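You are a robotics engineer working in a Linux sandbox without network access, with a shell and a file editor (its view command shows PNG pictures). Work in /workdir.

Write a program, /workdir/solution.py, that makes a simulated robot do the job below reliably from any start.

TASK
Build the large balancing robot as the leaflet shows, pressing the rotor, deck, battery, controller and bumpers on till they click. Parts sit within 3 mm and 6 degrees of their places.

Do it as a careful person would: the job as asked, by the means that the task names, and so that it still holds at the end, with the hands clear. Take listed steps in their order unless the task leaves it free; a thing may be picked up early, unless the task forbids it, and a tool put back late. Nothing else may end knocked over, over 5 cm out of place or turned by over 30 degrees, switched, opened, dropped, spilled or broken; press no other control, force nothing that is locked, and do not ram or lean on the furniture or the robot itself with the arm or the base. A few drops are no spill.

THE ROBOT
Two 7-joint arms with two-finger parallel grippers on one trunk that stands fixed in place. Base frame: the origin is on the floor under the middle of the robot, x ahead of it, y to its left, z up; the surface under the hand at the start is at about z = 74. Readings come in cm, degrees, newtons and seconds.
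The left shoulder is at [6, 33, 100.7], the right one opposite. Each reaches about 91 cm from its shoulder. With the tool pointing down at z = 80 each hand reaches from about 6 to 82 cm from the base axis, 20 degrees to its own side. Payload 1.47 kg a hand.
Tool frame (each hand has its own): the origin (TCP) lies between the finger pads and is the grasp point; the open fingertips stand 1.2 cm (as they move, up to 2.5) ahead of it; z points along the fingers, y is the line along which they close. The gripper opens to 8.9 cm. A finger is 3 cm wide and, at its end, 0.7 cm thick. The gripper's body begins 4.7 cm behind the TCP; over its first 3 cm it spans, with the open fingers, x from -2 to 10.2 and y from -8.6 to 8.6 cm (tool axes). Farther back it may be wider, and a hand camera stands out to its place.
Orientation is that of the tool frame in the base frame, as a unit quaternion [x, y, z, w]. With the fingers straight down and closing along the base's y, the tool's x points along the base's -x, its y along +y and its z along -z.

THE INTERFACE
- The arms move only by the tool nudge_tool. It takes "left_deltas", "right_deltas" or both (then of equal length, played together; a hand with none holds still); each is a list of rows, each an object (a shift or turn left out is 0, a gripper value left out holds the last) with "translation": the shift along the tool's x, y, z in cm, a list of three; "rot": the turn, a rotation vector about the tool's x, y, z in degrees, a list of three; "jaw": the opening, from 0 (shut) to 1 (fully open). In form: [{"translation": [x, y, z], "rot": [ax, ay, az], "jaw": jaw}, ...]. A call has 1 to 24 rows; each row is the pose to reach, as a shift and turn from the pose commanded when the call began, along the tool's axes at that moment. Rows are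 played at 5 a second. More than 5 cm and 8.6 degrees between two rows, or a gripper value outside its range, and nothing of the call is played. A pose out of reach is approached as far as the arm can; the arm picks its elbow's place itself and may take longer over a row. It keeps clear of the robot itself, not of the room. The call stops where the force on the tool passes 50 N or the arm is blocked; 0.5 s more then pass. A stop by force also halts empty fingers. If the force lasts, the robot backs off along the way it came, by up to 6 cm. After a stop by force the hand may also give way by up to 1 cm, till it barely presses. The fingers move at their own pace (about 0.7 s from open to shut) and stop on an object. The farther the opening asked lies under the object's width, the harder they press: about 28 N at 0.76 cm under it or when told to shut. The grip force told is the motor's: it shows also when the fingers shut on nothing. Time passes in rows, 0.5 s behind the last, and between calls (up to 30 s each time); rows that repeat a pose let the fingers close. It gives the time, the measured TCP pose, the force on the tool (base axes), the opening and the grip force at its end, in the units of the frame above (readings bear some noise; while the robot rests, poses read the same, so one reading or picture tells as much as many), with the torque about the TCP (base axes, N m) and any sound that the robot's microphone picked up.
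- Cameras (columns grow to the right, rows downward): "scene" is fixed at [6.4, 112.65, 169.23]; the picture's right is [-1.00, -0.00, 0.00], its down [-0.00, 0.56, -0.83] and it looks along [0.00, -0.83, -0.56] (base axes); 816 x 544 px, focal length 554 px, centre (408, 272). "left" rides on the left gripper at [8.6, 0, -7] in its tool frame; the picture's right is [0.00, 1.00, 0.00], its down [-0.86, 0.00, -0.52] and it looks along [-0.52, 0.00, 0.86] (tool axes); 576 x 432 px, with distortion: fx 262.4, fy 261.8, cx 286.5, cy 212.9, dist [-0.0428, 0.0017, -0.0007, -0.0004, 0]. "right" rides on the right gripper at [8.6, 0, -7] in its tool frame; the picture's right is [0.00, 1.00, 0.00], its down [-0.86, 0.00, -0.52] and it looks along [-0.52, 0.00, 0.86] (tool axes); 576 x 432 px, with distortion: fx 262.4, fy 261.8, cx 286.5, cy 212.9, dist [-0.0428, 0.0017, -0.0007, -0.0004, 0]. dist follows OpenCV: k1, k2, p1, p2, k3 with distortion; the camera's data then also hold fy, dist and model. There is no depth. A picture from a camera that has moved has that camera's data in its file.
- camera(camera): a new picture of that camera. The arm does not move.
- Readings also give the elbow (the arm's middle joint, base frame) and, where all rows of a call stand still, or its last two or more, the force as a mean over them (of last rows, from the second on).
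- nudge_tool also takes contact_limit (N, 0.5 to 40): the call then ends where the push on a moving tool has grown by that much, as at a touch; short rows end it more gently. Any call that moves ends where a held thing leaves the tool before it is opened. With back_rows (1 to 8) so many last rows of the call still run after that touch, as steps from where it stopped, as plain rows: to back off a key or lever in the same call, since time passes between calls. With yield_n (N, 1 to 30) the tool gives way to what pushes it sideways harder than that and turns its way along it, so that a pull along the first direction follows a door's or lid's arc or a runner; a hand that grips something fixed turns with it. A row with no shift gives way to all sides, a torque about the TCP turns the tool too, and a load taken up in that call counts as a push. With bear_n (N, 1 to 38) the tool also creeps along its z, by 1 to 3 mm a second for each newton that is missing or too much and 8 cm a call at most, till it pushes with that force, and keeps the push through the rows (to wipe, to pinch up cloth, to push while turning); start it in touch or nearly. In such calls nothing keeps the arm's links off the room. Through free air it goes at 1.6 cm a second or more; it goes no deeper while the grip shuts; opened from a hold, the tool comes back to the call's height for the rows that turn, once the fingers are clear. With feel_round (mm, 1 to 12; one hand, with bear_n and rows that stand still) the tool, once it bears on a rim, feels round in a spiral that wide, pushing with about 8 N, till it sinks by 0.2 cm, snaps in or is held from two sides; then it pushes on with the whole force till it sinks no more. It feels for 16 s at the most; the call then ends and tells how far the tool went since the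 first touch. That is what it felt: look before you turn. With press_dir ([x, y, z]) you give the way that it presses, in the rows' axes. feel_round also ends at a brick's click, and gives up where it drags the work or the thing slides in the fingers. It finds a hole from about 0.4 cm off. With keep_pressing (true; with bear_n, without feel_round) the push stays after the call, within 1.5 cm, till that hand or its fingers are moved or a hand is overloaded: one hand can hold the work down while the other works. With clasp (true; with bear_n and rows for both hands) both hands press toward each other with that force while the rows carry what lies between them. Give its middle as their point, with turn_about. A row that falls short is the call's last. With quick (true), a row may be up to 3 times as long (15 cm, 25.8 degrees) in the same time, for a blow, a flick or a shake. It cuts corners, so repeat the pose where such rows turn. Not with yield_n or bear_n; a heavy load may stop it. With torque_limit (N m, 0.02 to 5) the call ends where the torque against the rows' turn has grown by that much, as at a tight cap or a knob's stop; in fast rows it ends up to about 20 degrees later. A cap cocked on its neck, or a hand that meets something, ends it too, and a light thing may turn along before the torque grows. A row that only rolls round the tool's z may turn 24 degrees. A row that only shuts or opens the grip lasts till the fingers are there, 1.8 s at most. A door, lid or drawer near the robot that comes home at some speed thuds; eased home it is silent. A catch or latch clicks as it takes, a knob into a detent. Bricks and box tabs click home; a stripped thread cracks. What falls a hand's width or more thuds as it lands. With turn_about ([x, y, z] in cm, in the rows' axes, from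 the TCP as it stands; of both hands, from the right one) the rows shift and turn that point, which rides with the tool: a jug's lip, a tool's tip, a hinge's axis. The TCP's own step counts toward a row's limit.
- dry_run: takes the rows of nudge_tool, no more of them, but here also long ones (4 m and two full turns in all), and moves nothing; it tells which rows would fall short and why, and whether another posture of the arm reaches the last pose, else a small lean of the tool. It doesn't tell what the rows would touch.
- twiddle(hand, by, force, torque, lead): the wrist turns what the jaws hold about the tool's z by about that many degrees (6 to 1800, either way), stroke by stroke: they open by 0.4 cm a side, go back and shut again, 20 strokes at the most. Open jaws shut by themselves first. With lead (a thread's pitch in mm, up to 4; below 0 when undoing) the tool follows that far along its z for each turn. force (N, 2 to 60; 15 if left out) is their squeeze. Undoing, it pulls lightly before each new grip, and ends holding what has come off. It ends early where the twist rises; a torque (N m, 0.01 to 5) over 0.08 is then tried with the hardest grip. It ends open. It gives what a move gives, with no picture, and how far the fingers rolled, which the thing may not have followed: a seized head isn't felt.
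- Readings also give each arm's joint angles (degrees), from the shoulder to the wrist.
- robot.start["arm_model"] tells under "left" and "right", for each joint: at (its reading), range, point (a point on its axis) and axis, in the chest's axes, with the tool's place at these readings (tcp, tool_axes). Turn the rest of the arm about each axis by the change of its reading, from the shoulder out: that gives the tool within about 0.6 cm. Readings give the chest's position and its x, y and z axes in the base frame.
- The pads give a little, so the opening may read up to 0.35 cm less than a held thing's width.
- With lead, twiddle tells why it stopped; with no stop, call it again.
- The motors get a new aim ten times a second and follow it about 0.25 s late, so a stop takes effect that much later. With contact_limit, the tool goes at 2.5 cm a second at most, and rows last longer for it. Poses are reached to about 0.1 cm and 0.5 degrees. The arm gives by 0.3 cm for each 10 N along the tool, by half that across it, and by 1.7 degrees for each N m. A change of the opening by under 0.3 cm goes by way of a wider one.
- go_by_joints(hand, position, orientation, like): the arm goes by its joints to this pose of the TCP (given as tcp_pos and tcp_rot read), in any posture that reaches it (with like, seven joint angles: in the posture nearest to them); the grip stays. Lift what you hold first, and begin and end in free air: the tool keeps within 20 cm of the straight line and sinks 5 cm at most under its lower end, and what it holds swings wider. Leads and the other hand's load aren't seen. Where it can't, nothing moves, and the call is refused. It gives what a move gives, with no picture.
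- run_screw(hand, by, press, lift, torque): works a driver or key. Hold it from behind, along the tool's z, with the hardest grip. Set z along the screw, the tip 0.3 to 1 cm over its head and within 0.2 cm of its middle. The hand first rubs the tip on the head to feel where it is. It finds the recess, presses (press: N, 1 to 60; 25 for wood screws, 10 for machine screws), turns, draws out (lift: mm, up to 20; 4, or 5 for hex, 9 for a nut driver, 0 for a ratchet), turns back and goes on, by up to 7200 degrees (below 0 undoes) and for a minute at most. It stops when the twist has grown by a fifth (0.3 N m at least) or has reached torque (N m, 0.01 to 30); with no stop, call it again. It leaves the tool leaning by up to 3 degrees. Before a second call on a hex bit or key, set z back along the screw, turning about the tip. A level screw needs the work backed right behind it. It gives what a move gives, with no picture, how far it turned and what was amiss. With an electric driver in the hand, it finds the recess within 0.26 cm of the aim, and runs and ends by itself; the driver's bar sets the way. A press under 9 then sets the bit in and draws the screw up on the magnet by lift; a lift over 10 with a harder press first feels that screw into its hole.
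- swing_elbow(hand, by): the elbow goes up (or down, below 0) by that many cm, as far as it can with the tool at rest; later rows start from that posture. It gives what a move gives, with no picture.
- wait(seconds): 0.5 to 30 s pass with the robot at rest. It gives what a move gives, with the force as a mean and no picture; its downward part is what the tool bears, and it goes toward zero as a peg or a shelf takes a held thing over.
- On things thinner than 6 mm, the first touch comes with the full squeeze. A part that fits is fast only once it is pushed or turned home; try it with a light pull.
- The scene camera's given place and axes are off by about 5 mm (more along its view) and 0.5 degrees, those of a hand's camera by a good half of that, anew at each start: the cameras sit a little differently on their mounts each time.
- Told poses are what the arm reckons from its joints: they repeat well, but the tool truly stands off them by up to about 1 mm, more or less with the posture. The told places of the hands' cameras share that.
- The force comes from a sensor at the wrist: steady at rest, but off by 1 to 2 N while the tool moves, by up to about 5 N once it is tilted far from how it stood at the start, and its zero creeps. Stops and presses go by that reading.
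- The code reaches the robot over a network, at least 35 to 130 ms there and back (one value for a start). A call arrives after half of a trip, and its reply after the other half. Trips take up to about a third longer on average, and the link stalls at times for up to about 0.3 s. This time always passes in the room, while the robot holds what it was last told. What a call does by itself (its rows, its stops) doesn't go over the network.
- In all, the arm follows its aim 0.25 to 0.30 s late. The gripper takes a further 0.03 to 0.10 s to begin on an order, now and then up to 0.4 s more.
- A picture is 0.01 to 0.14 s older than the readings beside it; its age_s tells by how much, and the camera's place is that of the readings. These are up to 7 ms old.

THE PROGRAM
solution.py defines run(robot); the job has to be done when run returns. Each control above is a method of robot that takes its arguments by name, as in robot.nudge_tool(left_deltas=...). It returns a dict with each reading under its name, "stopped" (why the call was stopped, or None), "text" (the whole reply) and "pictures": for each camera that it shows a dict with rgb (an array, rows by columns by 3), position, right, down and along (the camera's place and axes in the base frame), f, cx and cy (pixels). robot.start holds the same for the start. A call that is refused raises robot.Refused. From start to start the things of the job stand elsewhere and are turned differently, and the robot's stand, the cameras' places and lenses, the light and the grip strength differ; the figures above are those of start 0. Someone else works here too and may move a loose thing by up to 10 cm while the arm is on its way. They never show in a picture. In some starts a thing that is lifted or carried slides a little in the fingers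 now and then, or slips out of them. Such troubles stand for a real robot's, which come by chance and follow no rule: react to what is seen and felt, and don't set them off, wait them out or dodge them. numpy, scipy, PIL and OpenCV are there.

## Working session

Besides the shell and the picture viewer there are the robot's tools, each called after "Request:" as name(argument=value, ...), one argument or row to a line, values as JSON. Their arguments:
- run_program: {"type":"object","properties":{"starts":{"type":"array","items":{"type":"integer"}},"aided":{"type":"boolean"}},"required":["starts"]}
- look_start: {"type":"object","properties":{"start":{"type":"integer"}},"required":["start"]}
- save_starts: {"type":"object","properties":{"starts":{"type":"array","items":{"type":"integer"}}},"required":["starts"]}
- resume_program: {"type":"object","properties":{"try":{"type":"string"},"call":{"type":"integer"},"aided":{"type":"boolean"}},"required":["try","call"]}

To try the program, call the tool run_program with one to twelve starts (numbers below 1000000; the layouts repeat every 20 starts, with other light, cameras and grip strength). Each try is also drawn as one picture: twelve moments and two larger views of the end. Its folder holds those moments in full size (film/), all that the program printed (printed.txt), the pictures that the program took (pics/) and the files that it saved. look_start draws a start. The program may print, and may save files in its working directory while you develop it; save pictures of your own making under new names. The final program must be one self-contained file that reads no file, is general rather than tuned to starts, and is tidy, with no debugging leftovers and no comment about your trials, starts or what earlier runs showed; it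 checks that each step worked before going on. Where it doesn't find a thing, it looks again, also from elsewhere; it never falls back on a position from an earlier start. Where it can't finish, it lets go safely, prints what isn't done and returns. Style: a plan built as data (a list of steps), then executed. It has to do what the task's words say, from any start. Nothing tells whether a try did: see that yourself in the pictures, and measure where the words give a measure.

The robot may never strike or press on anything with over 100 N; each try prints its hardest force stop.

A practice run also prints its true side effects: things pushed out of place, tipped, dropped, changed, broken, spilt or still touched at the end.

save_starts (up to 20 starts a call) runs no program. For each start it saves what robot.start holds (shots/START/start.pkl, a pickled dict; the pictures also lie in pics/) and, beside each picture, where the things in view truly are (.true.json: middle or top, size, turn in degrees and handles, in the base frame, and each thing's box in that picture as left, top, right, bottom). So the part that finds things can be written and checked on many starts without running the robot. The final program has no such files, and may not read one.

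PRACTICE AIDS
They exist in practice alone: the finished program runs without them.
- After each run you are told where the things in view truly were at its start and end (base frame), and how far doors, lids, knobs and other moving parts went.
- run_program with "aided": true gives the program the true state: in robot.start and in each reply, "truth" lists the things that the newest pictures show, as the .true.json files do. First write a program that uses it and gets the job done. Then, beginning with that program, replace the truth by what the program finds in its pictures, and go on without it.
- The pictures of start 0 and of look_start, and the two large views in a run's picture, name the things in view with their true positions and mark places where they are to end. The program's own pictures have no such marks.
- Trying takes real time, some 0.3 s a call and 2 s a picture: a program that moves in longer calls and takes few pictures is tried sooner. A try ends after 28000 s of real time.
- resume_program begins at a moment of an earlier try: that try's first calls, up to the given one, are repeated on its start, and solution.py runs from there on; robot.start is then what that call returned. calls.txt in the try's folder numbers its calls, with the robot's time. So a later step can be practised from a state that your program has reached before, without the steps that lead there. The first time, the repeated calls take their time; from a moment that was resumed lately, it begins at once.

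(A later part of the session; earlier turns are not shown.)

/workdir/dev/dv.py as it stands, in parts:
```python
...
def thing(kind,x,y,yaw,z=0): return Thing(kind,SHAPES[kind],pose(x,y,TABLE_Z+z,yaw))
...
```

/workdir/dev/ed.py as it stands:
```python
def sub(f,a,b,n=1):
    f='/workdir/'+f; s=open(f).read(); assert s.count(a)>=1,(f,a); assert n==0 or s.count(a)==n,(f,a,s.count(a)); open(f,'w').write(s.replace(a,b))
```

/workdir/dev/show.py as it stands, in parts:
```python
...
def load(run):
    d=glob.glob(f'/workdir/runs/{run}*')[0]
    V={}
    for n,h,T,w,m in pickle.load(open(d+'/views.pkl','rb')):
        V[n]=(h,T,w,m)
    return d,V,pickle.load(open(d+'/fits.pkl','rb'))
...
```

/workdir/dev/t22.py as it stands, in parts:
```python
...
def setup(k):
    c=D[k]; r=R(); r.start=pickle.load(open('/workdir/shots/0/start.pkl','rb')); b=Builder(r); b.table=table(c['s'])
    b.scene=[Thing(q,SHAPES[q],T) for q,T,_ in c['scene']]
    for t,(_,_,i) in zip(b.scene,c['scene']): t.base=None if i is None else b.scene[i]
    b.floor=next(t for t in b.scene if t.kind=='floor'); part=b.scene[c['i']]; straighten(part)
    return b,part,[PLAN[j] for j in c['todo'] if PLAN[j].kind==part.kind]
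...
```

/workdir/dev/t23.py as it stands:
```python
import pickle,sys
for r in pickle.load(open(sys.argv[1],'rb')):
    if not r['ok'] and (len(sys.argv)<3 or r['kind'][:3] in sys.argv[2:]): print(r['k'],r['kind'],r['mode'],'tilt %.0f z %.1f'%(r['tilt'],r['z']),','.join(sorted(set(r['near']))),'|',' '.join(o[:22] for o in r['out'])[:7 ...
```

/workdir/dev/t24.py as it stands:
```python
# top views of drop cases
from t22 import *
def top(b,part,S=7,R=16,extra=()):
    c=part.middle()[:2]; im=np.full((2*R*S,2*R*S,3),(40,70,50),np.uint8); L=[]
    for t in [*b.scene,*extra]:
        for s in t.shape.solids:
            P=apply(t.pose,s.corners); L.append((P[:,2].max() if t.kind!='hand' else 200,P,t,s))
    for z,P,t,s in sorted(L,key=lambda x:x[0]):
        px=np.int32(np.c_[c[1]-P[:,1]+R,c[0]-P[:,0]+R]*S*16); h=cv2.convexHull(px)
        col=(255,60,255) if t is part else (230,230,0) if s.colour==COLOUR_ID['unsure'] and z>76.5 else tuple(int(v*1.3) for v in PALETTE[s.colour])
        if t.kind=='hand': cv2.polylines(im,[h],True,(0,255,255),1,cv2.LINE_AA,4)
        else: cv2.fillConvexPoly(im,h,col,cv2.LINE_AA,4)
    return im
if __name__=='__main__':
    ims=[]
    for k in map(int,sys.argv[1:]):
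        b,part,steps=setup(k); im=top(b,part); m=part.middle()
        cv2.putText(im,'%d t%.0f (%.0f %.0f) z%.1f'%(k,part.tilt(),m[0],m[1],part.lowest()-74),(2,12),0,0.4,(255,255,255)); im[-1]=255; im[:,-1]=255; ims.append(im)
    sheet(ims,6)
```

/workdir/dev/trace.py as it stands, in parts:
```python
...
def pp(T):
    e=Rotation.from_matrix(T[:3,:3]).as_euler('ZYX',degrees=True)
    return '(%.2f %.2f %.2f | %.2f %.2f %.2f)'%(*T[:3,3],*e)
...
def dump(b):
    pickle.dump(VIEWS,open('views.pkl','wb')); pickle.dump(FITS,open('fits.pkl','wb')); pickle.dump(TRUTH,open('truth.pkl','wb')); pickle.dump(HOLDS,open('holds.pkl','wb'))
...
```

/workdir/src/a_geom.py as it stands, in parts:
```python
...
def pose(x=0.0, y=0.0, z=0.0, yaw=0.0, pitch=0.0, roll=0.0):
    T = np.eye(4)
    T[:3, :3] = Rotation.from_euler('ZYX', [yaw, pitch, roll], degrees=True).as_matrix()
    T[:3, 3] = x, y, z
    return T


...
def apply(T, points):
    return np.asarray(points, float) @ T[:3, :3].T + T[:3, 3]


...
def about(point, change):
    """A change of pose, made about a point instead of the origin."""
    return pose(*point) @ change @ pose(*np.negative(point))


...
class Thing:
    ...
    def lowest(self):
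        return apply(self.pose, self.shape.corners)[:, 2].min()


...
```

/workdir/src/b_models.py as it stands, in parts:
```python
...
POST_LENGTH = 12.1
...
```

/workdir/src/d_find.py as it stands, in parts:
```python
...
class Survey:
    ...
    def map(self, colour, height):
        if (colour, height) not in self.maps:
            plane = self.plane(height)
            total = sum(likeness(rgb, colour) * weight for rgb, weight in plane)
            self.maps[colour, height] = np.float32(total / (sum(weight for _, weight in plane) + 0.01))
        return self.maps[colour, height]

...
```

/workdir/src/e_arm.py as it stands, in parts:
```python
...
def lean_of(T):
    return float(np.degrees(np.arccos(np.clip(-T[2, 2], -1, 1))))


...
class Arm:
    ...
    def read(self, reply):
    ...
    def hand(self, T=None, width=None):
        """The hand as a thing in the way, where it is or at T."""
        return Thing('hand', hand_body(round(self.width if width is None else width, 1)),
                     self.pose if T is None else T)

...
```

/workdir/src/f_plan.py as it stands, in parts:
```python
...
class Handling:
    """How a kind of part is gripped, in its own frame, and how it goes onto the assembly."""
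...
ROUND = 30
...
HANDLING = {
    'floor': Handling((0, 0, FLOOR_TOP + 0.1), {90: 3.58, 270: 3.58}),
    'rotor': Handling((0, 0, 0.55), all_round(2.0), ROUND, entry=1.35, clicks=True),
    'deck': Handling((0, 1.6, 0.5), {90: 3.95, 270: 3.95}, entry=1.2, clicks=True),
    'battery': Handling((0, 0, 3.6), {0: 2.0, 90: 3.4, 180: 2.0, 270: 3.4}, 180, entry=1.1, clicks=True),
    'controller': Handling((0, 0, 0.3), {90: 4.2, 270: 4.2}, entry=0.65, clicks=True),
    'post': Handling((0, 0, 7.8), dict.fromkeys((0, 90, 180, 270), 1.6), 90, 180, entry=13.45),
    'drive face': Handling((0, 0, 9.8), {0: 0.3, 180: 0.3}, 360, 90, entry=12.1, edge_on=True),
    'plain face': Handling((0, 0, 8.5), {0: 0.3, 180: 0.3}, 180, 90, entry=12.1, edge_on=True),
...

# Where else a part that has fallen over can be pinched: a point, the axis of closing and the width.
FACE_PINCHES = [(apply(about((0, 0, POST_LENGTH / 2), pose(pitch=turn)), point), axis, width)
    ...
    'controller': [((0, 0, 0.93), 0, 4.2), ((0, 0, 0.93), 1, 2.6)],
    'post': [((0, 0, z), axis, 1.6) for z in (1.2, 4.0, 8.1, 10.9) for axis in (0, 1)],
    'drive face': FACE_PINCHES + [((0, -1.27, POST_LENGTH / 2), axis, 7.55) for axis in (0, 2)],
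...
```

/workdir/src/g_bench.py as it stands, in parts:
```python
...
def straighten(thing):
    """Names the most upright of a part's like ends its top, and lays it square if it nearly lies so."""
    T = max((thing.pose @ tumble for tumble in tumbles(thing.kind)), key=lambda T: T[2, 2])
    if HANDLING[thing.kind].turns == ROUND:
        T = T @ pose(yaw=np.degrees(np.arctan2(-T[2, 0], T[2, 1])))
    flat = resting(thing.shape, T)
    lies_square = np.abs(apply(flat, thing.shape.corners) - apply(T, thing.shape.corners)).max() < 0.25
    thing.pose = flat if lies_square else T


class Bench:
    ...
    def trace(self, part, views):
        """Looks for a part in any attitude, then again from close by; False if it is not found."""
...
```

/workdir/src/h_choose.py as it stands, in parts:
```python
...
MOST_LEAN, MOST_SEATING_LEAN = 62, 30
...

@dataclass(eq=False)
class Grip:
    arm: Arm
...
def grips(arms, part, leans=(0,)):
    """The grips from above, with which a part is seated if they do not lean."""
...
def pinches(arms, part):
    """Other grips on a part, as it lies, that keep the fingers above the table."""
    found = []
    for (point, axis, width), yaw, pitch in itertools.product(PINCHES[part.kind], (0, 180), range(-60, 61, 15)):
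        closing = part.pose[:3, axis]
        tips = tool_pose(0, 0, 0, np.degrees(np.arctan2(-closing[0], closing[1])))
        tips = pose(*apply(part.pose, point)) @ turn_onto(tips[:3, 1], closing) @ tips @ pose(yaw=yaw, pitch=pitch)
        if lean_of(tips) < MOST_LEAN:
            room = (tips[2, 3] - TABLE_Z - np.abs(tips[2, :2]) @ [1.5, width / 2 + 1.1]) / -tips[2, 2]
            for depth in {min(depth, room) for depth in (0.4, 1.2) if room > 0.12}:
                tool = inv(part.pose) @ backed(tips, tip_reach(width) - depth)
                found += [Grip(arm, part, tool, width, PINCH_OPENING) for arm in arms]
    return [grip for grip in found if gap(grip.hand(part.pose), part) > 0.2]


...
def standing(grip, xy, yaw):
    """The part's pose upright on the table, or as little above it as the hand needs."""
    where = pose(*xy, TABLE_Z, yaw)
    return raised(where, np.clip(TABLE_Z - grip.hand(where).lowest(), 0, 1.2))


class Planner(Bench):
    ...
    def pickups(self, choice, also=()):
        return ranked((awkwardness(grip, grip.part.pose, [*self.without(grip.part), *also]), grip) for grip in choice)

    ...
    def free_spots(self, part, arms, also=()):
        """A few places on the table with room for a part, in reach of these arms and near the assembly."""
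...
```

View /workdir/v/m.png

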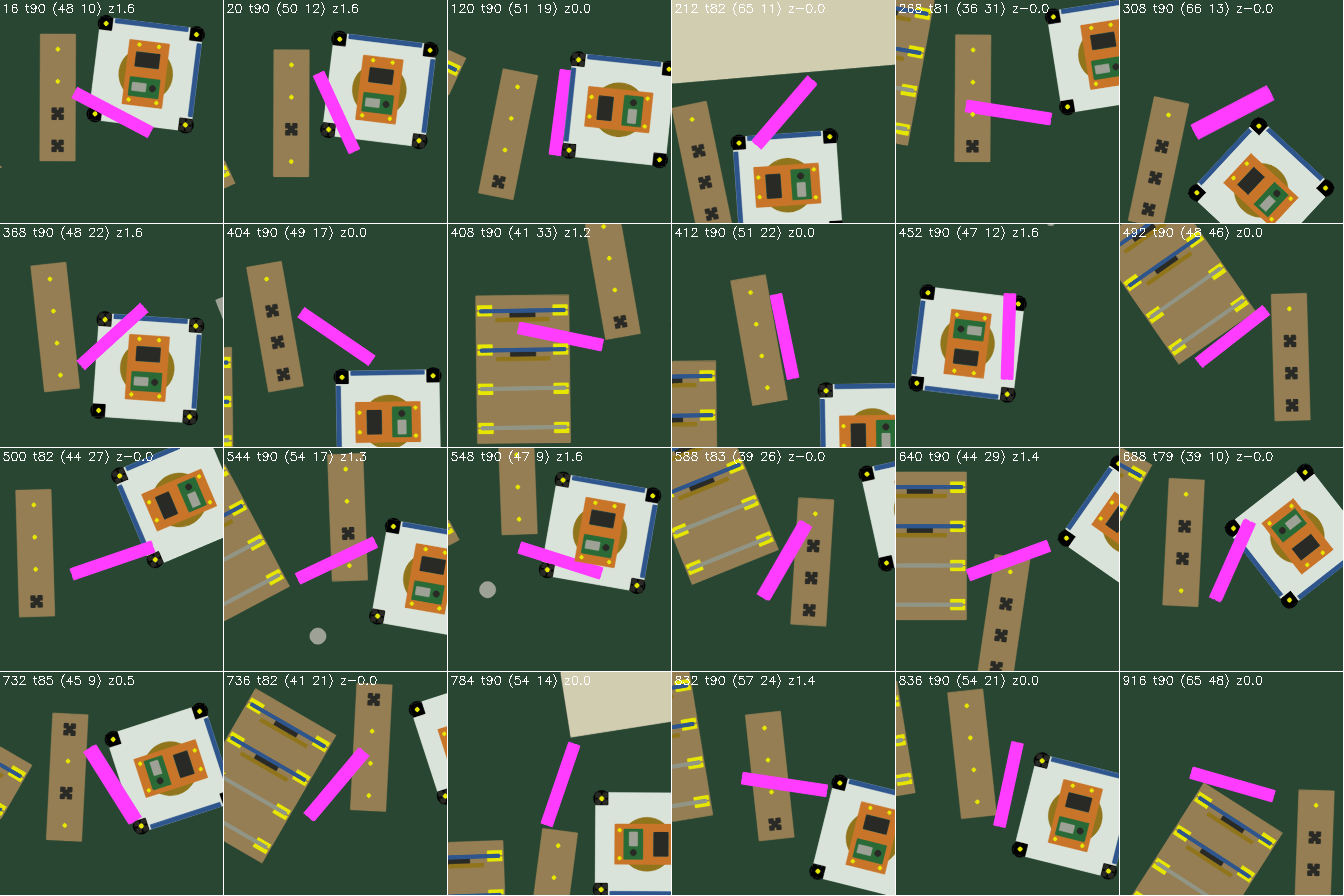

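```bash
cd /workdir && cat > dev/sl.py <<'E'
"""sl.py RUN...: real slides of held parts, from the truth"""
import pickle,sys,re,glob,numpy as np
for run in sys.argv[1:]:
  for d in sorted(glob.glob('/workdir/runs/%s*'%run)):
    try: T=dict(pickle.load(open(d+'/truth.pkl','rb')))
    except Exception: continue
    held={}; out=[]; npick=0
    for l in open(d+'/trace.txt'):
        m=re.match(r'  #(\d+) ([lr]) t=(\d+) (.*?)-> \[([^\]]*)\].* w ([\d.]+)(.*)',l)
        if not m: continue
        n,h,t,what,p,w=int(m[1]),m[2],int(m[3]),m[4],np.array(m[5].split(','),float),float(m[6])
        if 'jaw 0.0' in what and w>0.1:
            L=[x for x in T.get(n,[]) if 'floor' not in x['name']]
            x=min(L,key=lambda x:np.linalg.norm(x['centre']-p+[0,0,3])) if L else None
            if x: held[h]=dict(name=x['name'],d=np.linalg.norm(x['centre']-p),n=n,t=t,p=p,last=p); npick+=1
        elif 'jaw' in what: held.pop(h,None)
        elif h in held:
            H=held[h]; L=[x for x in T.get(n,[]) if x['name']==H['name']]
            dd=min([np.linalg.norm(x['centre']-p) for x in L],key=lambda v:abs(v-H['d']),default=None)
            if w<0.1: out.append('OUT %s #%d(+%d) %ds z%+.0f..%+.0f xy%.0f'%(H['name'],n,n-H['n'],t-H['t'],H['last'][2]-H['p'][2],p[2]-H['p'][2],np.linalg.norm((p-H['p'])[:2]))); held.pop(h)
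            elif dd is not None and 0.17<dd-H['d']<3.5:
                out.append('%s %.1f #%d(+%d) %ds z%+.0f..%+.0f xy%.0f'%(H['name'],dd-H['d'],n,n-H['n'],t-H['t'],H['last'][2]-H['p'][2],p[2]-H['p'][2],np.linalg.norm((p-H['p'])[:2]))); H['d']=dd
            H['last']=p
    print(d[14:],npick,'picks:',' | '.join(out))
E
python dev/sl.py 013 014 015 016 017 019
```

```text
014_start12 0 picks: 
014_start13 0 picks: 
014_start3 0 picks: 
014_start8 0 picks: 
015_start0 7 picks: OUT slotted post #181(+2) 3s z+3..+15 xy0
015_start5 10 picks: slotted post 0.2 #168(+11) 20s z+1..+1 xy23 | slotted post 2.1 #202(+1) 2s z+0..+3 xy0 | blue drive face 0.2 #498(+2) 4s z+3..+15 xy0 | blue drive face 0.5 #529(+33) 99s z+18..+15 xy25 | OUT blue drive face #567(+71) 226s z+15..+18 xy23
015_start8 4 picks: round bumper 1.1 #44(+1) 2s z+0..+3 xy0 | brass rotor 0.6 #64(+6) 12s z+17..+5 xy32
016_start0 11 picks: round bumper 0.8 #139(+1) 2s z+0..+3 xy0 | round bumper 1.2 #175(+1) 2s z+0..+3 xy0
016_start2 13 picks: 
016_start6 10 picks: cube top plate 0.7 #128(+1) 2s z+0..+3 xy0 | brass rotor 0.8 #165(+1) 2s z+0..+3 xy0
017_start0 20 picks: slotted post 0.3 #138(+5) 9s z+18..+14 xy21 | slotted post 1.3 #157(+1) 2s z+0..+3 xy0 | round bumper 0.7 #370(+1) 2s z+0..+3 xy0 | round bumper 0.8 #389(+1) 2s z+0..+3 xy0
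017_start13 21 picks: slotted post 0.2 #188(+3) 6s z+18..+18 xy11 | slotted post 2.7 #517(+2) 4s z+3..+20 xy0 | slotted post 3.5 #539(+3) 6s z+20..+20 xy22 | slotted post 0.4 #541(+5) 12s z+20..+20 xy22 | slotted post 2.0 #543(+7) 17s z+20..+16 xy22
017_start3 22 picks: slotted post 0.2 #97(+1) 2s z+0..+3 xy0 | slotted post 0.8 #98(+2) 8s z+3..+3 xy12 | slotted post 0.2 #101(+5) 20s z+1..+0 xy12 | cube top plate 0.6 #418(+3) 5s z+19..+19 xy25 | slotted post 1.3 #441(+5) 9s z+19..+16 xy19 | round bumper 1.0 #455(+1) 2s z+0..+3 xy0
019_start0 6 picks: slotted post 0.3 #89(+15) 39s z+20..+18 xy26 | slotted post 2.1 #110(+1) 2s z+0..+3 xy0
019_start2 8 picks: 
019_start6 9 picks: 
```

```bash
cd /workdir && grep -E "#(17[89]|18[0-2]) " runs/015_start0/trace.txt | cut -c1-330; python - <<'E'
import pickle
T=dict(pickle.load(open('/workdir/runs/015_start0/truth.pkl','rb')))
for n in (179,180,181,182,183):
    print(n,[(x['centre'],x['tilt']) for x in T.get(n,[]) if x['name']=='slotted post'])
E
grep -h -E "thud" runs/01[3-7]*/trace.txt | cut -c1-200 | head -5; sed -n 101,117p runs/019_start0/trace.txt | cut -c1-170
```

```text
  #178 l t=356 n=6 [0.03 0.01 4.73] {'lim': 5} -> [43.01, 18.26, 87.23] F [0.2, -0.2, 0.3] w 3.24
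  #179 l t=358 n=3 [0. 0. 0.] jaw 0.0 -> [43.01, 18.27, 87.24] F [0.0, 0.2, 0.5] w 1.59
  #180 l t=360 n=7 [ 0.01  0.02 -3.  ] {'lim': 15} -> [42.95, 18.28, 90.21] F [0.1, -0.1, -0.1] w 1.59
  #181 l t=361 n=5 [  0.05   0.07 -12.16] -> [43.03, 18.21, 102.39] F [0.1, 0.0, 0.3] w 0.0 heard: thud
  #182 l t=363 n=3 [0. 0. 0.] jaw 8.9 -> [43.05, 18.21, 102.41] F [-0.2, 0.0, 0.1] w 8.88
179 [([43.0, 18.2, 81.4], 0), ([47.6, 18.2, 81.4], 0), ([45.9, 0.0, 81.6], 0), ([47.4, 12.9, 81.6], 0)]
180 [([43.0, 18.2, 84.4], 0), ([47.6, 18.2, 81.4], 0), ([45.9, 0.0, 81.6], 0), ([47.4, 12.9, 81.6], 0)]
181 [([38.3, 6.8, 75.4], 89), ([47.6, 18.2, 81.4], 0), ([45.9, 0.0, 81.6], 0), ([47.4, 12.9, 81.6], 0)]
182 [([38.4, 7.0, 74.8], 90), ([47.6, 18.2, 81.4], 0), ([45.9, 0.0, 81.6], 0), ([47.4, 12.9, 81.6], 0)]
183 [([38.4, 7.0, 74.8], 90), ([47.6, 18.2, 81.4], 0), ([45.9, 0.0, 81.6], 0), ([47.4, 12.9, 81.6], 0)]
  #378 r t=595.4 n=1 w=None  -> 53.09 5.57 92.95 err [-0.01  0.01  0.03 -0.02 -0.17 -0.31] F [ 0.4 -1.  -2. ] w 2.59 g 28 heard: thud
  #435 r t=689.2 joints -> [45.86, -0.22, 93.27] [37.4, 10.7, 2.2, 109.6, -0.7, 59.9, -43.6] F [0.7, -0.9, -0.6] w 0.0 heard: thud stopped (right hand): the held thing left the tool; the commanded pos
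  #181 l t=361 n=5 [  0.05   0.07 -12.16] -> [43.03, 18.21, 102.39] F [0.1, 0.0, 0.3] w 0.0 heard: thud
  #567 l t=1266 joints -> [32.03, 52.01, 105.99] [-35 -31  -1 130   0  81   0] Fz 0.7 w 0.0 heard: thud
  #89 l t=178 n=9 [ -9.16   5.45 -13.06] jaw 2.1 -> [47.61, 12.85, 103.29] F [-0.1, 0.2, 0.3] w 2.13 heard: thud
== MOVE post left from (56.82 18.33 75.22 | -176.23 0.00 -0.04) grip (-0.00 0.00 10.30 | 180.00 0.00 180.00) w 1.6 seat (6.50 -6.50 1.58 | 180.00 0.00 0.00) real 329
  #67 l t=180 joints -> [56.81, 18.34, 93.02] [ 16  13   0 107   0  60  20] Fz 0.1 w 8.88
  #68 l t=182 n=3 [0. 0. 0.] jaw 2.4 -> [56.83, 18.34, 93.04] F [0.1, -0.4, -0.2] w 2.35
  #69 l t=183 n=1 [-0.   0.   0.2] {'lim': 6} -> [56.84, 18.34, 92.83] F [0.2, -0.2, -0.2] w 2.35
  #70 l look
     fit post x1 v1 share 0.92 (56.77 18.29 75.23 | -179.56 0.00 -0.04) moved [ 0.06  0.03  0.01 -0.    0.   -3.33]
  #71 l t=184 n=3 [-0.06  0.03  1.49] {'lim': 6} -> [56.76, 18.32, 91.34] F [0.1, -0.1, -0.5] w 2.35
  #72 l t=187 n=7 [-0.   0.   5.2] {'lim': 5} -> [56.79, 18.29, 86.08] F [0.0, 0.0, 0.0] w 2.35
  #73 l t=189 n=5 [0.  0.  0.6] {'lim': 4} -> [56.78, 18.28, 85.53] F [0.1, -0.1, -0.2] w 2.35
  #74 l t=190 n=3 [0. 0. 0.] jaw 0.0 -> [56.78, 18.29, 85.52] F [0.2, 0.1, -0.1] w 1.59
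  #75 l t=192 n=6 [ 0.   -0.   -2.99] {'lim': 15} -> [56.74, 18.32, 88.55] F [0.2, 0.1, -0.8] w 1.59
  #76 l t=194 n=5 [ -0.03  -0.05 -15.27] -> [56.74, 18.36, 103.74] F [0.3, -0.4, -1.1] w 1.59
  #77 l t=196 joints -> [45.92, 0.12, 103.78] [ 38   8   2  96   0  76 -57] Fz -0.4 w 1.59
  #78 l look
     fit floor x1 v1 share 0.18 (52.85 5.20 74.03 | -98.57 0.01 0.00) moved [ 0.67 -0.26  0.03  0.    0.01 -1.73]
!!  Setback the assembly is not where it was
  #79 l t=199 joints -> [31.99, 52.04, 105.96] [-35 -30  -1 130   0  81   0] Fz -0.9 w 1.59
```

```bash
cd /workdir && grep -B9 -E "^  #435 " runs/013*/trace.txt | cut -c1-200; sed -n '/#176 /,/#178 /p' runs/015_start0/trace.txt | cut -c1-100 | head -3
```

```text
     fit bumper x1 share 0.94 (47.21 -41.41 74.00 | -96.24 -0.00 0.00) moved [ 0.01  0.01 -0.    0.   -0.   -0.  ]
  #429 r t=679.9 n=3 w=3.8  -> 47.19 -41.45 78.91 err [-0.02  0.04  0.   -0.34  0.13 -0.06] F [ 0.4 -0.8 -0.5] w 3.81 g 0
  #430 r t=682.2 n=6 w=None {'contact_limit': 4} -> 47.21 -41.35 76.69 err [-0.01 -0.06  0.    0.12  0.11 -0.06] F [ 0.2 -0.9 -0.7] w 3.81 g 0
  #431 r t=683.6 n=3 w=0  -> 47.21 -41.35 76.68 err [-0.    0.    0.01  0.    0.    0.  ] F [ 0.2 -0.9 -0.7] w 2.19 g 28
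  #432 r look [-0.03  0.03  0.14] [ 0.05 -0.   -0.09]
     fit bumper x1 share 0.79 (47.25 -41.38 74.00 | -96.39 -0.07 0.03) moved [ 0.03  0.03  0.   -0.   -0.04 -0.  ]
prior (0.00 0.00 2.68 | 90.06 0.12 179.90) hold (0.03 0.03 2.68 | 90.06 0.16 179.90)
  #433 r t=685.8 n=6 w=None {'contact_limit': 15} -> 47.21 -41.37 79.71 err [ 0.    0.02 -0.03 -0.11  0.01 -0.  ] F [ 0.3 -1.  -0.9] w 2.19 g 28
  #434 r t=687.2 n=4 w=None  -> 47.16 -41.41 93.17 err [-0.05  0.05  0.03  0.11 -0.12  0.12] F [ 0.2 -0.9 -0.9] w 2.19 g 28
  #435 r t=689.2 joints -> [45.86, -0.22, 93.27] [37.4, 10.7, 2.2, 109.6, -0.7, 59.9, -43.6] F [0.7, -0.9, -0.6] w 0.0 heard: thud stopped (right hand): the held thing left the tool; the commanded pos
  #176 l look
     fit post x1 v1 share 0.93 (42.98 18.27 75.37 | -90.18 0.10 -0.06) moved [ 0.05 -0.09 -0.01 -0.0
  #177 l t=354 n=3 [-0.08  0.05  1.  ] -> [42.97, 18.27, 91.9] F [0.1, -0.1, 0.5] w 3.24
```

```bash
cd /workdir/dev; time timeout 570 python t22.py 2 1 res1.pkl
```

```text
rotor 27/30 max 3s
deck 28/30 max 2s
battery 28/30 max 2s
controller 28/30 max 1s
post 84/120 max 5s
drive face 59/60 max 2s
plain face 60/60 max 2s
top 29/30 max 3s
bumper 71/84 max 4s
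real	3m25.359s
user	6m45.978s
sys	0m1.072s
```

```bash
cd /workdir/dev && python - <<'E'
import pickle
R=pickle.load(open('res0.pkl','rb'))+pickle.load(open('res1.pkl','rb')); pickle.dump(R,open('base.pkl','wb'))
E
python t23.py base.pkl rot dec bat con dri top bum | cut -c1-110;  python t24.py $(python t23.py base.pkl rot dec bat con dri top bum | cut -d' ' -f1 | head -42)
```

```text
44 bumper carry tilt 90 z 0.0  | FAIL no h pickups 22
52 rotor carry tilt 180 z 0.0 floor | FAIL no h pickups 0
196 bumper carry tilt 180 z 0.0  | FAIL no h pickups 1
320 drive face carry tilt 54 z -0.0 post rack | FAIL no h pickups 0
332 top carry tilt 51 z -0.0 drive face,floor,plain face,post | FAIL no h pickups 6
436 rotor carry tilt 117 z 1.6 floor | FAIL no h pickups 1
440 deck carry tilt 49 z 1.6 floor,rotor | FAIL no h pickups 0
536 controller carry tilt 0 z 1.6 floor,rotor | FAIL no h pickups 0
568 bumper carry tilt 180 z 0.0  | FAIL no h pickups 0
676 deck carry tilt 20 z 2.3 floor,rotor | FAIL no h pickups 0
716 bumper carry tilt 90 z 0.0  | FAIL no h pickups 28
724 battery carry tilt 90 z 0.0  | FAIL no h pickups 0
760 bumper carry tilt 180 z 0.0  | FAIL no h pickups 0
808 bumper carry tilt 133 z -0.0 drive face,floor | FAIL no h pickups 0
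908 deck carry tilt 45 z -0.0 floor | FAIL no h pickups 0
43 bumper carry tilt 180 z 0.0 drive face,floor | FAIL no h pickups 0
113 controller carry tilt 158 z -0.0 top | FAIL no h pickups 0
153 battery lift tilt 90 z 0.0 floor | FAIL no h pickups 0
195 bumper lift tilt 115 z -0.0  | FAIL no h pickups 10
197 bumper carry tilt 119 z 4.5 battery,deck,drive face | FAIL no h pickups 0
203 deck carry tilt 131 z 1.6 floor,rotor | FAIL no h pickups 0
245 bumper carry tilt 180 z 0.0  | FAIL no h pickups 0
247 bumper carry tilt 180 z 1.4 post rack | FAIL no h pickups 0
259 controller carry tilt 132 z -0.0  | FAIL no h pickups 20
295 rotor carry tilt 180 z 0.0 floor | FAIL no h pickups 0
299 deck carry tilt 154 z 3.1 floor,rotor | FAIL no h pickups 0
321 drive face lift tilt 30 z 3.2 face rack,plain face | FAIL no h pickups 0
519 bumper lift tilt 180 z 0.0  | FAIL no h pickups 0
533 battery carry tilt 112 z -0.0 floor | FAIL no h pickups 0
563 top carry tilt 68 z -0.0 drive face,floor,post | FAIL no h pickups 34
565 bumper carry tilt 73 z 4.9 controller,deck,floor,plain face | FAIL no h pickups 0
619 bumper carry tilt 180 z 0.0  | FAIL no h pickups 0
623 bumper carry tilt 53 z 4.8 controller,deck,floor,plain face | FAIL no h pickups 0
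669 bumper lift tilt 90 z 0.0  | FAIL no h pickups 16
671 bumper carry tilt 180 z 0.0 floor,post | FAIL no h pickups 0
673 rotor carry tilt 180 z 0.0 floor | FAIL no h pickups 0
761 bumper carry tilt 180 z 0.0  | FAIL no h pickups 0
905 rotor carry tilt 0 z 1.0 floor | FAIL no h pickups 0
947 bumper carry tilt 115 z -0.0  | FAIL no h pickups 20
```

View /workdir/v/m.png

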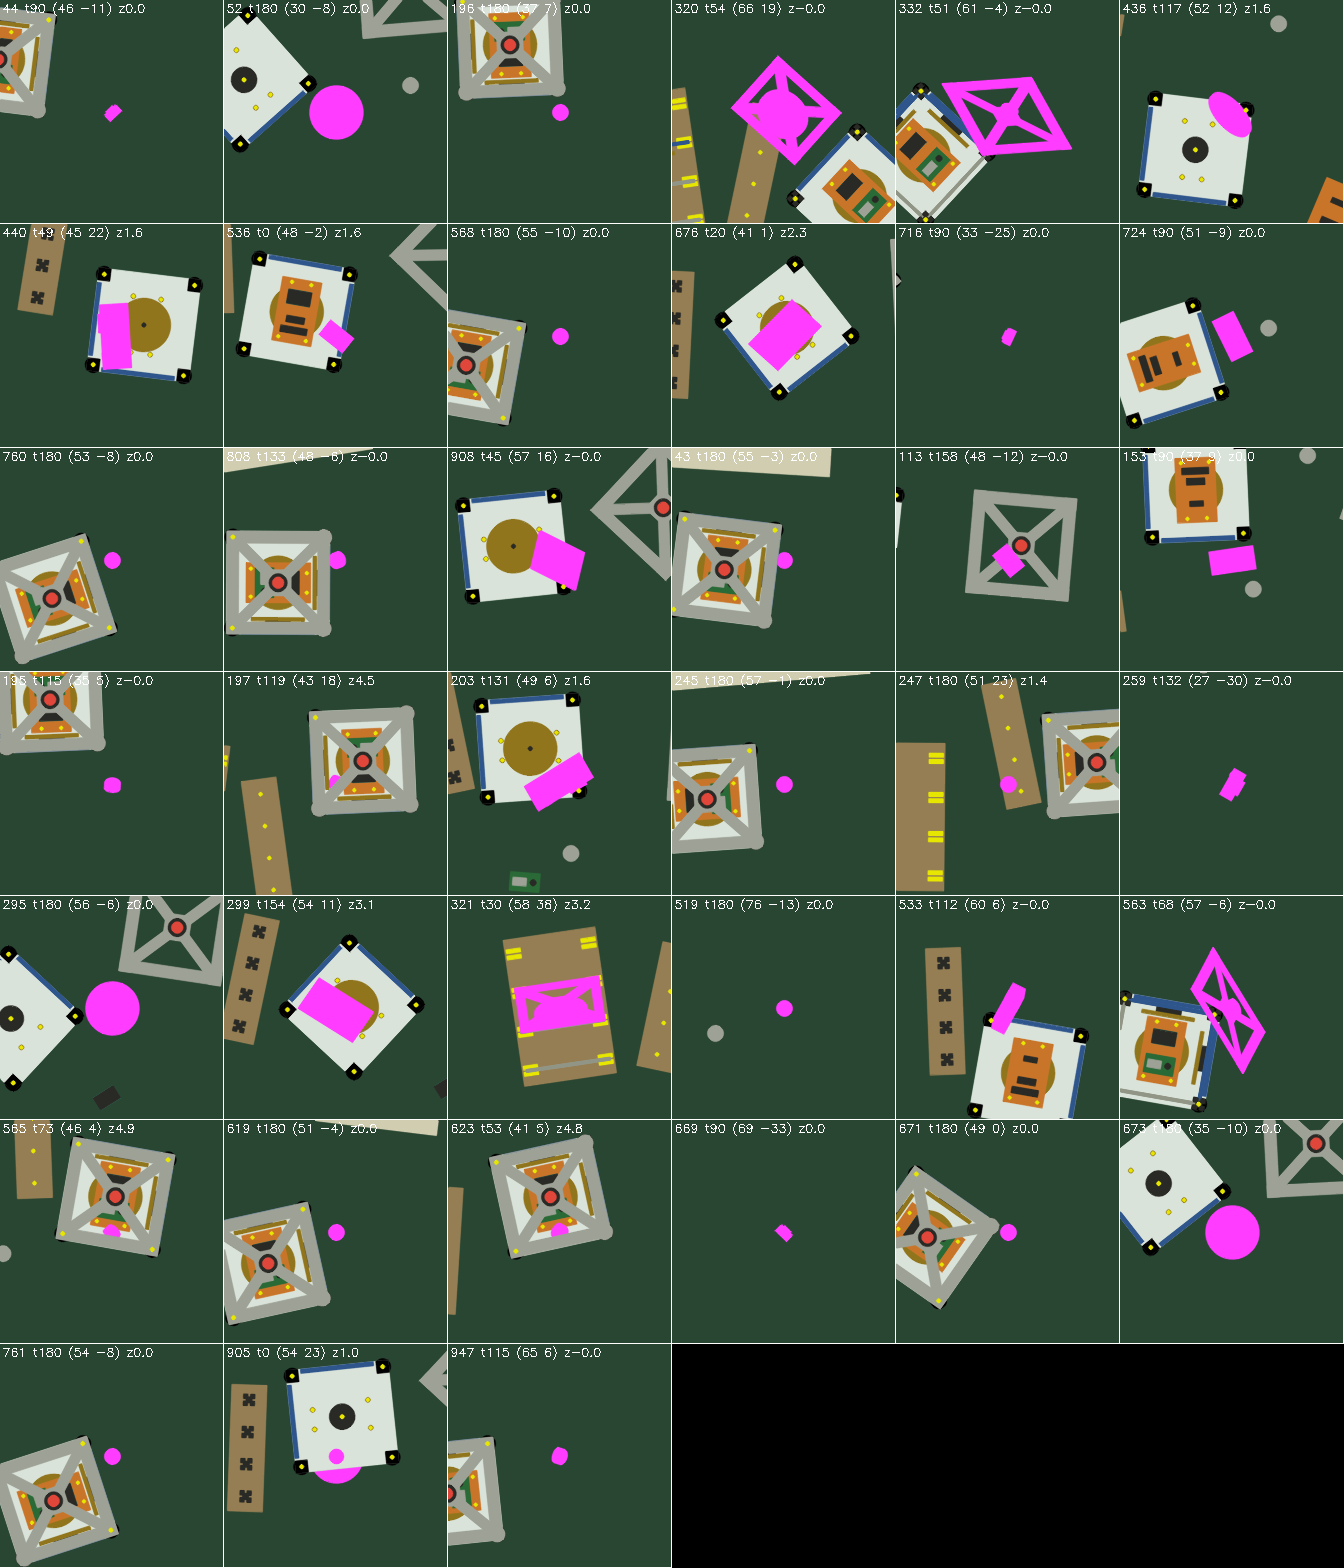

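```bash
cd /workdir/dev && cat > t25.py <<'E'
from t22 import *
for k in map(int,sys.argv[1:]):
    b,part,steps=setup(k); print(k,pp(part.pose))
    starts=b.pickups(grips(b.arms,part,(0,-12,12,-24,24))+pinches(b.arms,part)); spots=b.free_spots(part,b.arms); print(np.round(spots).tolist())
    for c,g in starts[:40:4]:
        w=standing(g,spots[0],0); print('  %.1f'%c,g.arm.name,pp(g.tool),'lean now %.0f upright %.0f'%(lean_of(part.pose@g.tool),lean_of(w@g.tool)),'lift %.2f low %.2f'%(w[2,3]-74,g.hand(w).lowest()-74))
E
python t25.py 44 716 259
```

```text
44 (45.20 -11.14 75.10 | 133.18 0.00 90.00)
[[50.0, -10.0], [38.0, 9.0], [37.0, 4.0], [46.0, -9.0], [37.0, 0.0], [41.0, -8.0]]
  0.5 left (0.00 2.10 0.50 | -90.00 90.00 0.00) lean now 0 upright 90 lift 1.20 low -9.50
  2.4 left (0.00 1.40 0.50 | 90.00 -90.00 0.00) lean now 0 upright 90 lift 1.20 low -4.40
  3.7 left (0.00 1.70 0.04 | -90.00 75.00 0.00) lean now 15 upright 105 lift 1.20 low -17.34
  4.1 left (0.00 1.70 0.04 | 90.00 -75.00 -0.00) lean now 15 upright 105 lift 1.20 low -12.41
  6.3 right (0.00 1.82 -0.55 | -90.00 60.00 0.00) lean now 30 upright 120 lift 1.20 low -24.05
  7.8 left (0.00 1.81 -0.55 | 90.00 -60.00 0.00) lean now 30 upright 120 lift 1.20 low -19.63
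716 (32.87 -25.30 75.10 | 154.92 0.00 90.00)
[[30.0, -9.0], [32.0, -12.0], [35.0, -15.0], [39.0, -17.0], [28.0, -12.0], [27.0, -5.0]]
  0.2 right (0.00 2.10 0.50 | 90.00 -90.00 0.00) lean now 0 upright 90 lift 1.20 low -4.40
  2.7 right (0.00 1.70 0.04 | 90.00 -75.00 0.00) lean now 15 upright 105 lift 1.20 low -12.41
  3.1 right (-0.00 1.70 0.96 | -90.00 -75.00 180.00) lean now 15 upright 75 lift 1.20 low -1.69
  4.0 left (0.00 1.40 0.50 | -90.00 90.00 0.00) lean now 0 upright 90 lift 1.20 low -9.50
  4.7 left (-0.00 2.03 1.04 | 90.00 75.00 -180.00) lean now 15 upright 75 lift 1.20 low -7.00
  5.3 right (-0.00 1.82 -0.55 | -90.00 60.00 0.00) lean now 30 upright 120 lift 1.20 low -24.05
  6.5 left (0.00 1.82 1.55 | 90.00 60.00 -180.00) lean now 30 upright 60 lift 1.20 low -3.90
259 (26.58 -30.66 75.65 | -29.52 -0.00 -132.23)
[[28.0, 13.0], [28.0, 9.0], [30.0, 4.0], [34.0, 0.0], [29.0, -0.0], [31.0, -4.0]]
  0.2 right (-0.00 -1.46 -0.40 | -90.00 -47.77 0.00) lean now 0 upright 132 lift 1.20 low -23.88
  2.7 right (-0.00 -1.76 0.03 | -90.00 -62.77 0.00) lean now 15 upright 117 lift 1.20 low -17.93
  5.2 right (-0.00 -2.02 0.49 | -90.00 -77.77 -0.00) lean now 30 upright 102 lift 1.20 low -10.63
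  6.4 left (-0.00 -1.00 0.02 | -90.00 -47.77 0.00) lean now 0 upright 132 lift 1.20 low -23.46
  6.8 left (-0.00 -1.76 0.03 | -90.00 -62.77 0.00) lean now 15 upright 117 lift 1.20 low -17.93<sys>:0: UserWarning: Gimbal lock detected. Setting third angle to zero since it is not possible to uniquely determine all angles.
```

```bash
cd /workdir && cp -r src src_old_1900 && cd dev && python - <<'E'
from ed import sub
sub('src/f_plan.py',"Handling((0, 0, 9.8), {0: 0.3","Handling((0, 0, 10.1), {0: 0.3")
s=open('../src/f_plan.py').read()
a=s.index("# Where else a part"); b=s.index("@dataclass(eq=False)\nclass Step")
s=s[:a]+'''# Where else a part that has fallen over can be pinched: a point, the line of closing and the width.
X, Y, Z = np.eye(3)
DIAMETERS = [pose(yaw=yaw)[:3, 0] for yaw in range(0, 180, ROUND)]
FACE_PINCHES = [(apply(about((0, 0, POST_LENGTH / 2), pose(pitch=turn)), point), line, width)
                for turn in (0, 90, 180, 270)
                for point, line, width in (((0, 0, 0.6), X if turn % 180 else Z, 1.2), ((0, 0, 0.6), Y, 0.3),
                                           ((5.2, 0, 0.9), Y, 0.3))]
PINCHES = {
    'rotor': [((0, 0, 0.22), line, 7.57) for line in DIAMETERS] + [
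        ((0, 0, 0.22) + side * line, Z, 0.45) for line in DIAMETERS for side in (-3.1, 3.1)],
    'deck': [((0, y, 0.2), X, 5.62) for y in (-3.5, 0, 3.5)] + [((0, 1.95, 1.0), Y, 2.55), ((0, -1.97, 0.9), Y, 2.39)] + [
        ((x, y, 0.2), Z, 0.4) for x in (-2.0, 2.0) for y in (-4.1, 4.1)],
    'battery': [((0, 0, z), line, width) for z in (0.7, 3.15, 5.6) for line, width in ((X, 3.4), (Y, 2.0))] + [
        ((0, 0, 3.15), Z, 6.3)],
    'controller': [((0, 0, 0.93), X, 4.2), ((0, 0, 0.93), Y, 2.6)],
    'post': [((0, 0, z), line, 1.6) for z in (0.8, 2.5, 4.5, 7.6, 9.6, 11.3) for line in (X, Y)],
    'drive face': FACE_PINCHES + [((0, -1.27, POST_LENGTH / 2), line, 7.55) for line in (X, Z)],
    'plain face': FACE_PINCHES,
    'top': [(side * line + 0.15 * Z, line, 1.62) for side in (-6.49, 6.49) for line in (X, Y)],
    'bumper': [((0, 0, 0.5), line, 2.19) for line in DIAMETERS],
}


'''+s[b:]
s=s.replace('line, width','axis, width').replace(', line, ',', axis, ').replace('for line in','for axis in').replace('* line','* axis').replace('the line of closing','the axis of closing')
open('../src/f_plan.py','w').write(s)
sub('src/h_choose.py',"""        closing = part.pose[:3, axis]
""","""        closing = part.pose[:3, :3] @ axis
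""")
sub('src/h_choose.py',"""        if lean_of(tips) < MOST_LEAN:
""","""        tips = tips @ pose(x=1.1 * tips[2, 0])
        if lean_of(tips) < MOST_LEAN:
""")
sub('src/g_bench.py',"""    if HANDLING[thing.kind].turns == ROUND:
        T = T @ pose(yaw=np.degrees(np.arctan2(-T[2, 0], T[2, 1])))
""","""    if HANDLING[thing.kind].turns == ROUND or (thing.kind == 'post' and T[2, 2] < 0.9):
        T = T @ pose(yaw=np.degrees(np.arctan2(-T[2, 0], T[2, 1])))
""")
E
grep -n "axis" ../src/f_plan.py | head -20; time OTHERS=1 python t22.py failed base.pkl res2.pkl
```

```text
37:# Where else a part that has fallen over can be pinched: a point, the axis of closing and the width.
40:FACE_PINCHES = [(apply(about((0, 0, POST_LENGTH / 2), pose(pitch=turn)), point), axis, width)
42:                for point, axis, width in (((0, 0, 0.6), X if turn % 180 else Z, 1.2), ((0, 0, 0.6), Y, 0.3),
45:    'rotor': [((0, 0, 0.22), axis, 7.57) for axis in DIAMETERS] + [
46:        ((0, 0, 0.22) + side * axis, Z, 0.45) for axis in DIAMETERS for side in (-3.1, 3.1)],
49:    'battery': [((0, 0, z), axis, width) for z in (0.7, 3.15, 5.6) for axis, width in ((X, 3.4), (Y, 2.0))] + [
52:    'post': [((0, 0, z), axis, 1.6) for z in (0.8, 2.5, 4.5, 7.6, 9.6, 11.3) for axis in (X, Y)],
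53:    'drive face': FACE_PINCHES + [((0, -1.27, POST_LENGTH / 2), axis, 7.55) for axis in (X, Z)],
55:    'top': [(side * axis + 0.15 * Z, axis, 1.62) for side in (-6.49, 6.49) for axis in (X, Y)],
56:    'bumper': [((0, 0, 0.5), axis, 2.19) for axis in DIAMETERS],
rotor 4/5 max 5s
deck 1/5 max 3s
battery 2/3 max 2s
controller 0/3 max 2s
post 26/60 max 20s
drive face 1/2 max 2s
top 0/2 max 1s
bumper 9/19 max 9s
real	2m47.156s
user	5m28.956s
sys	0m0.628s
```

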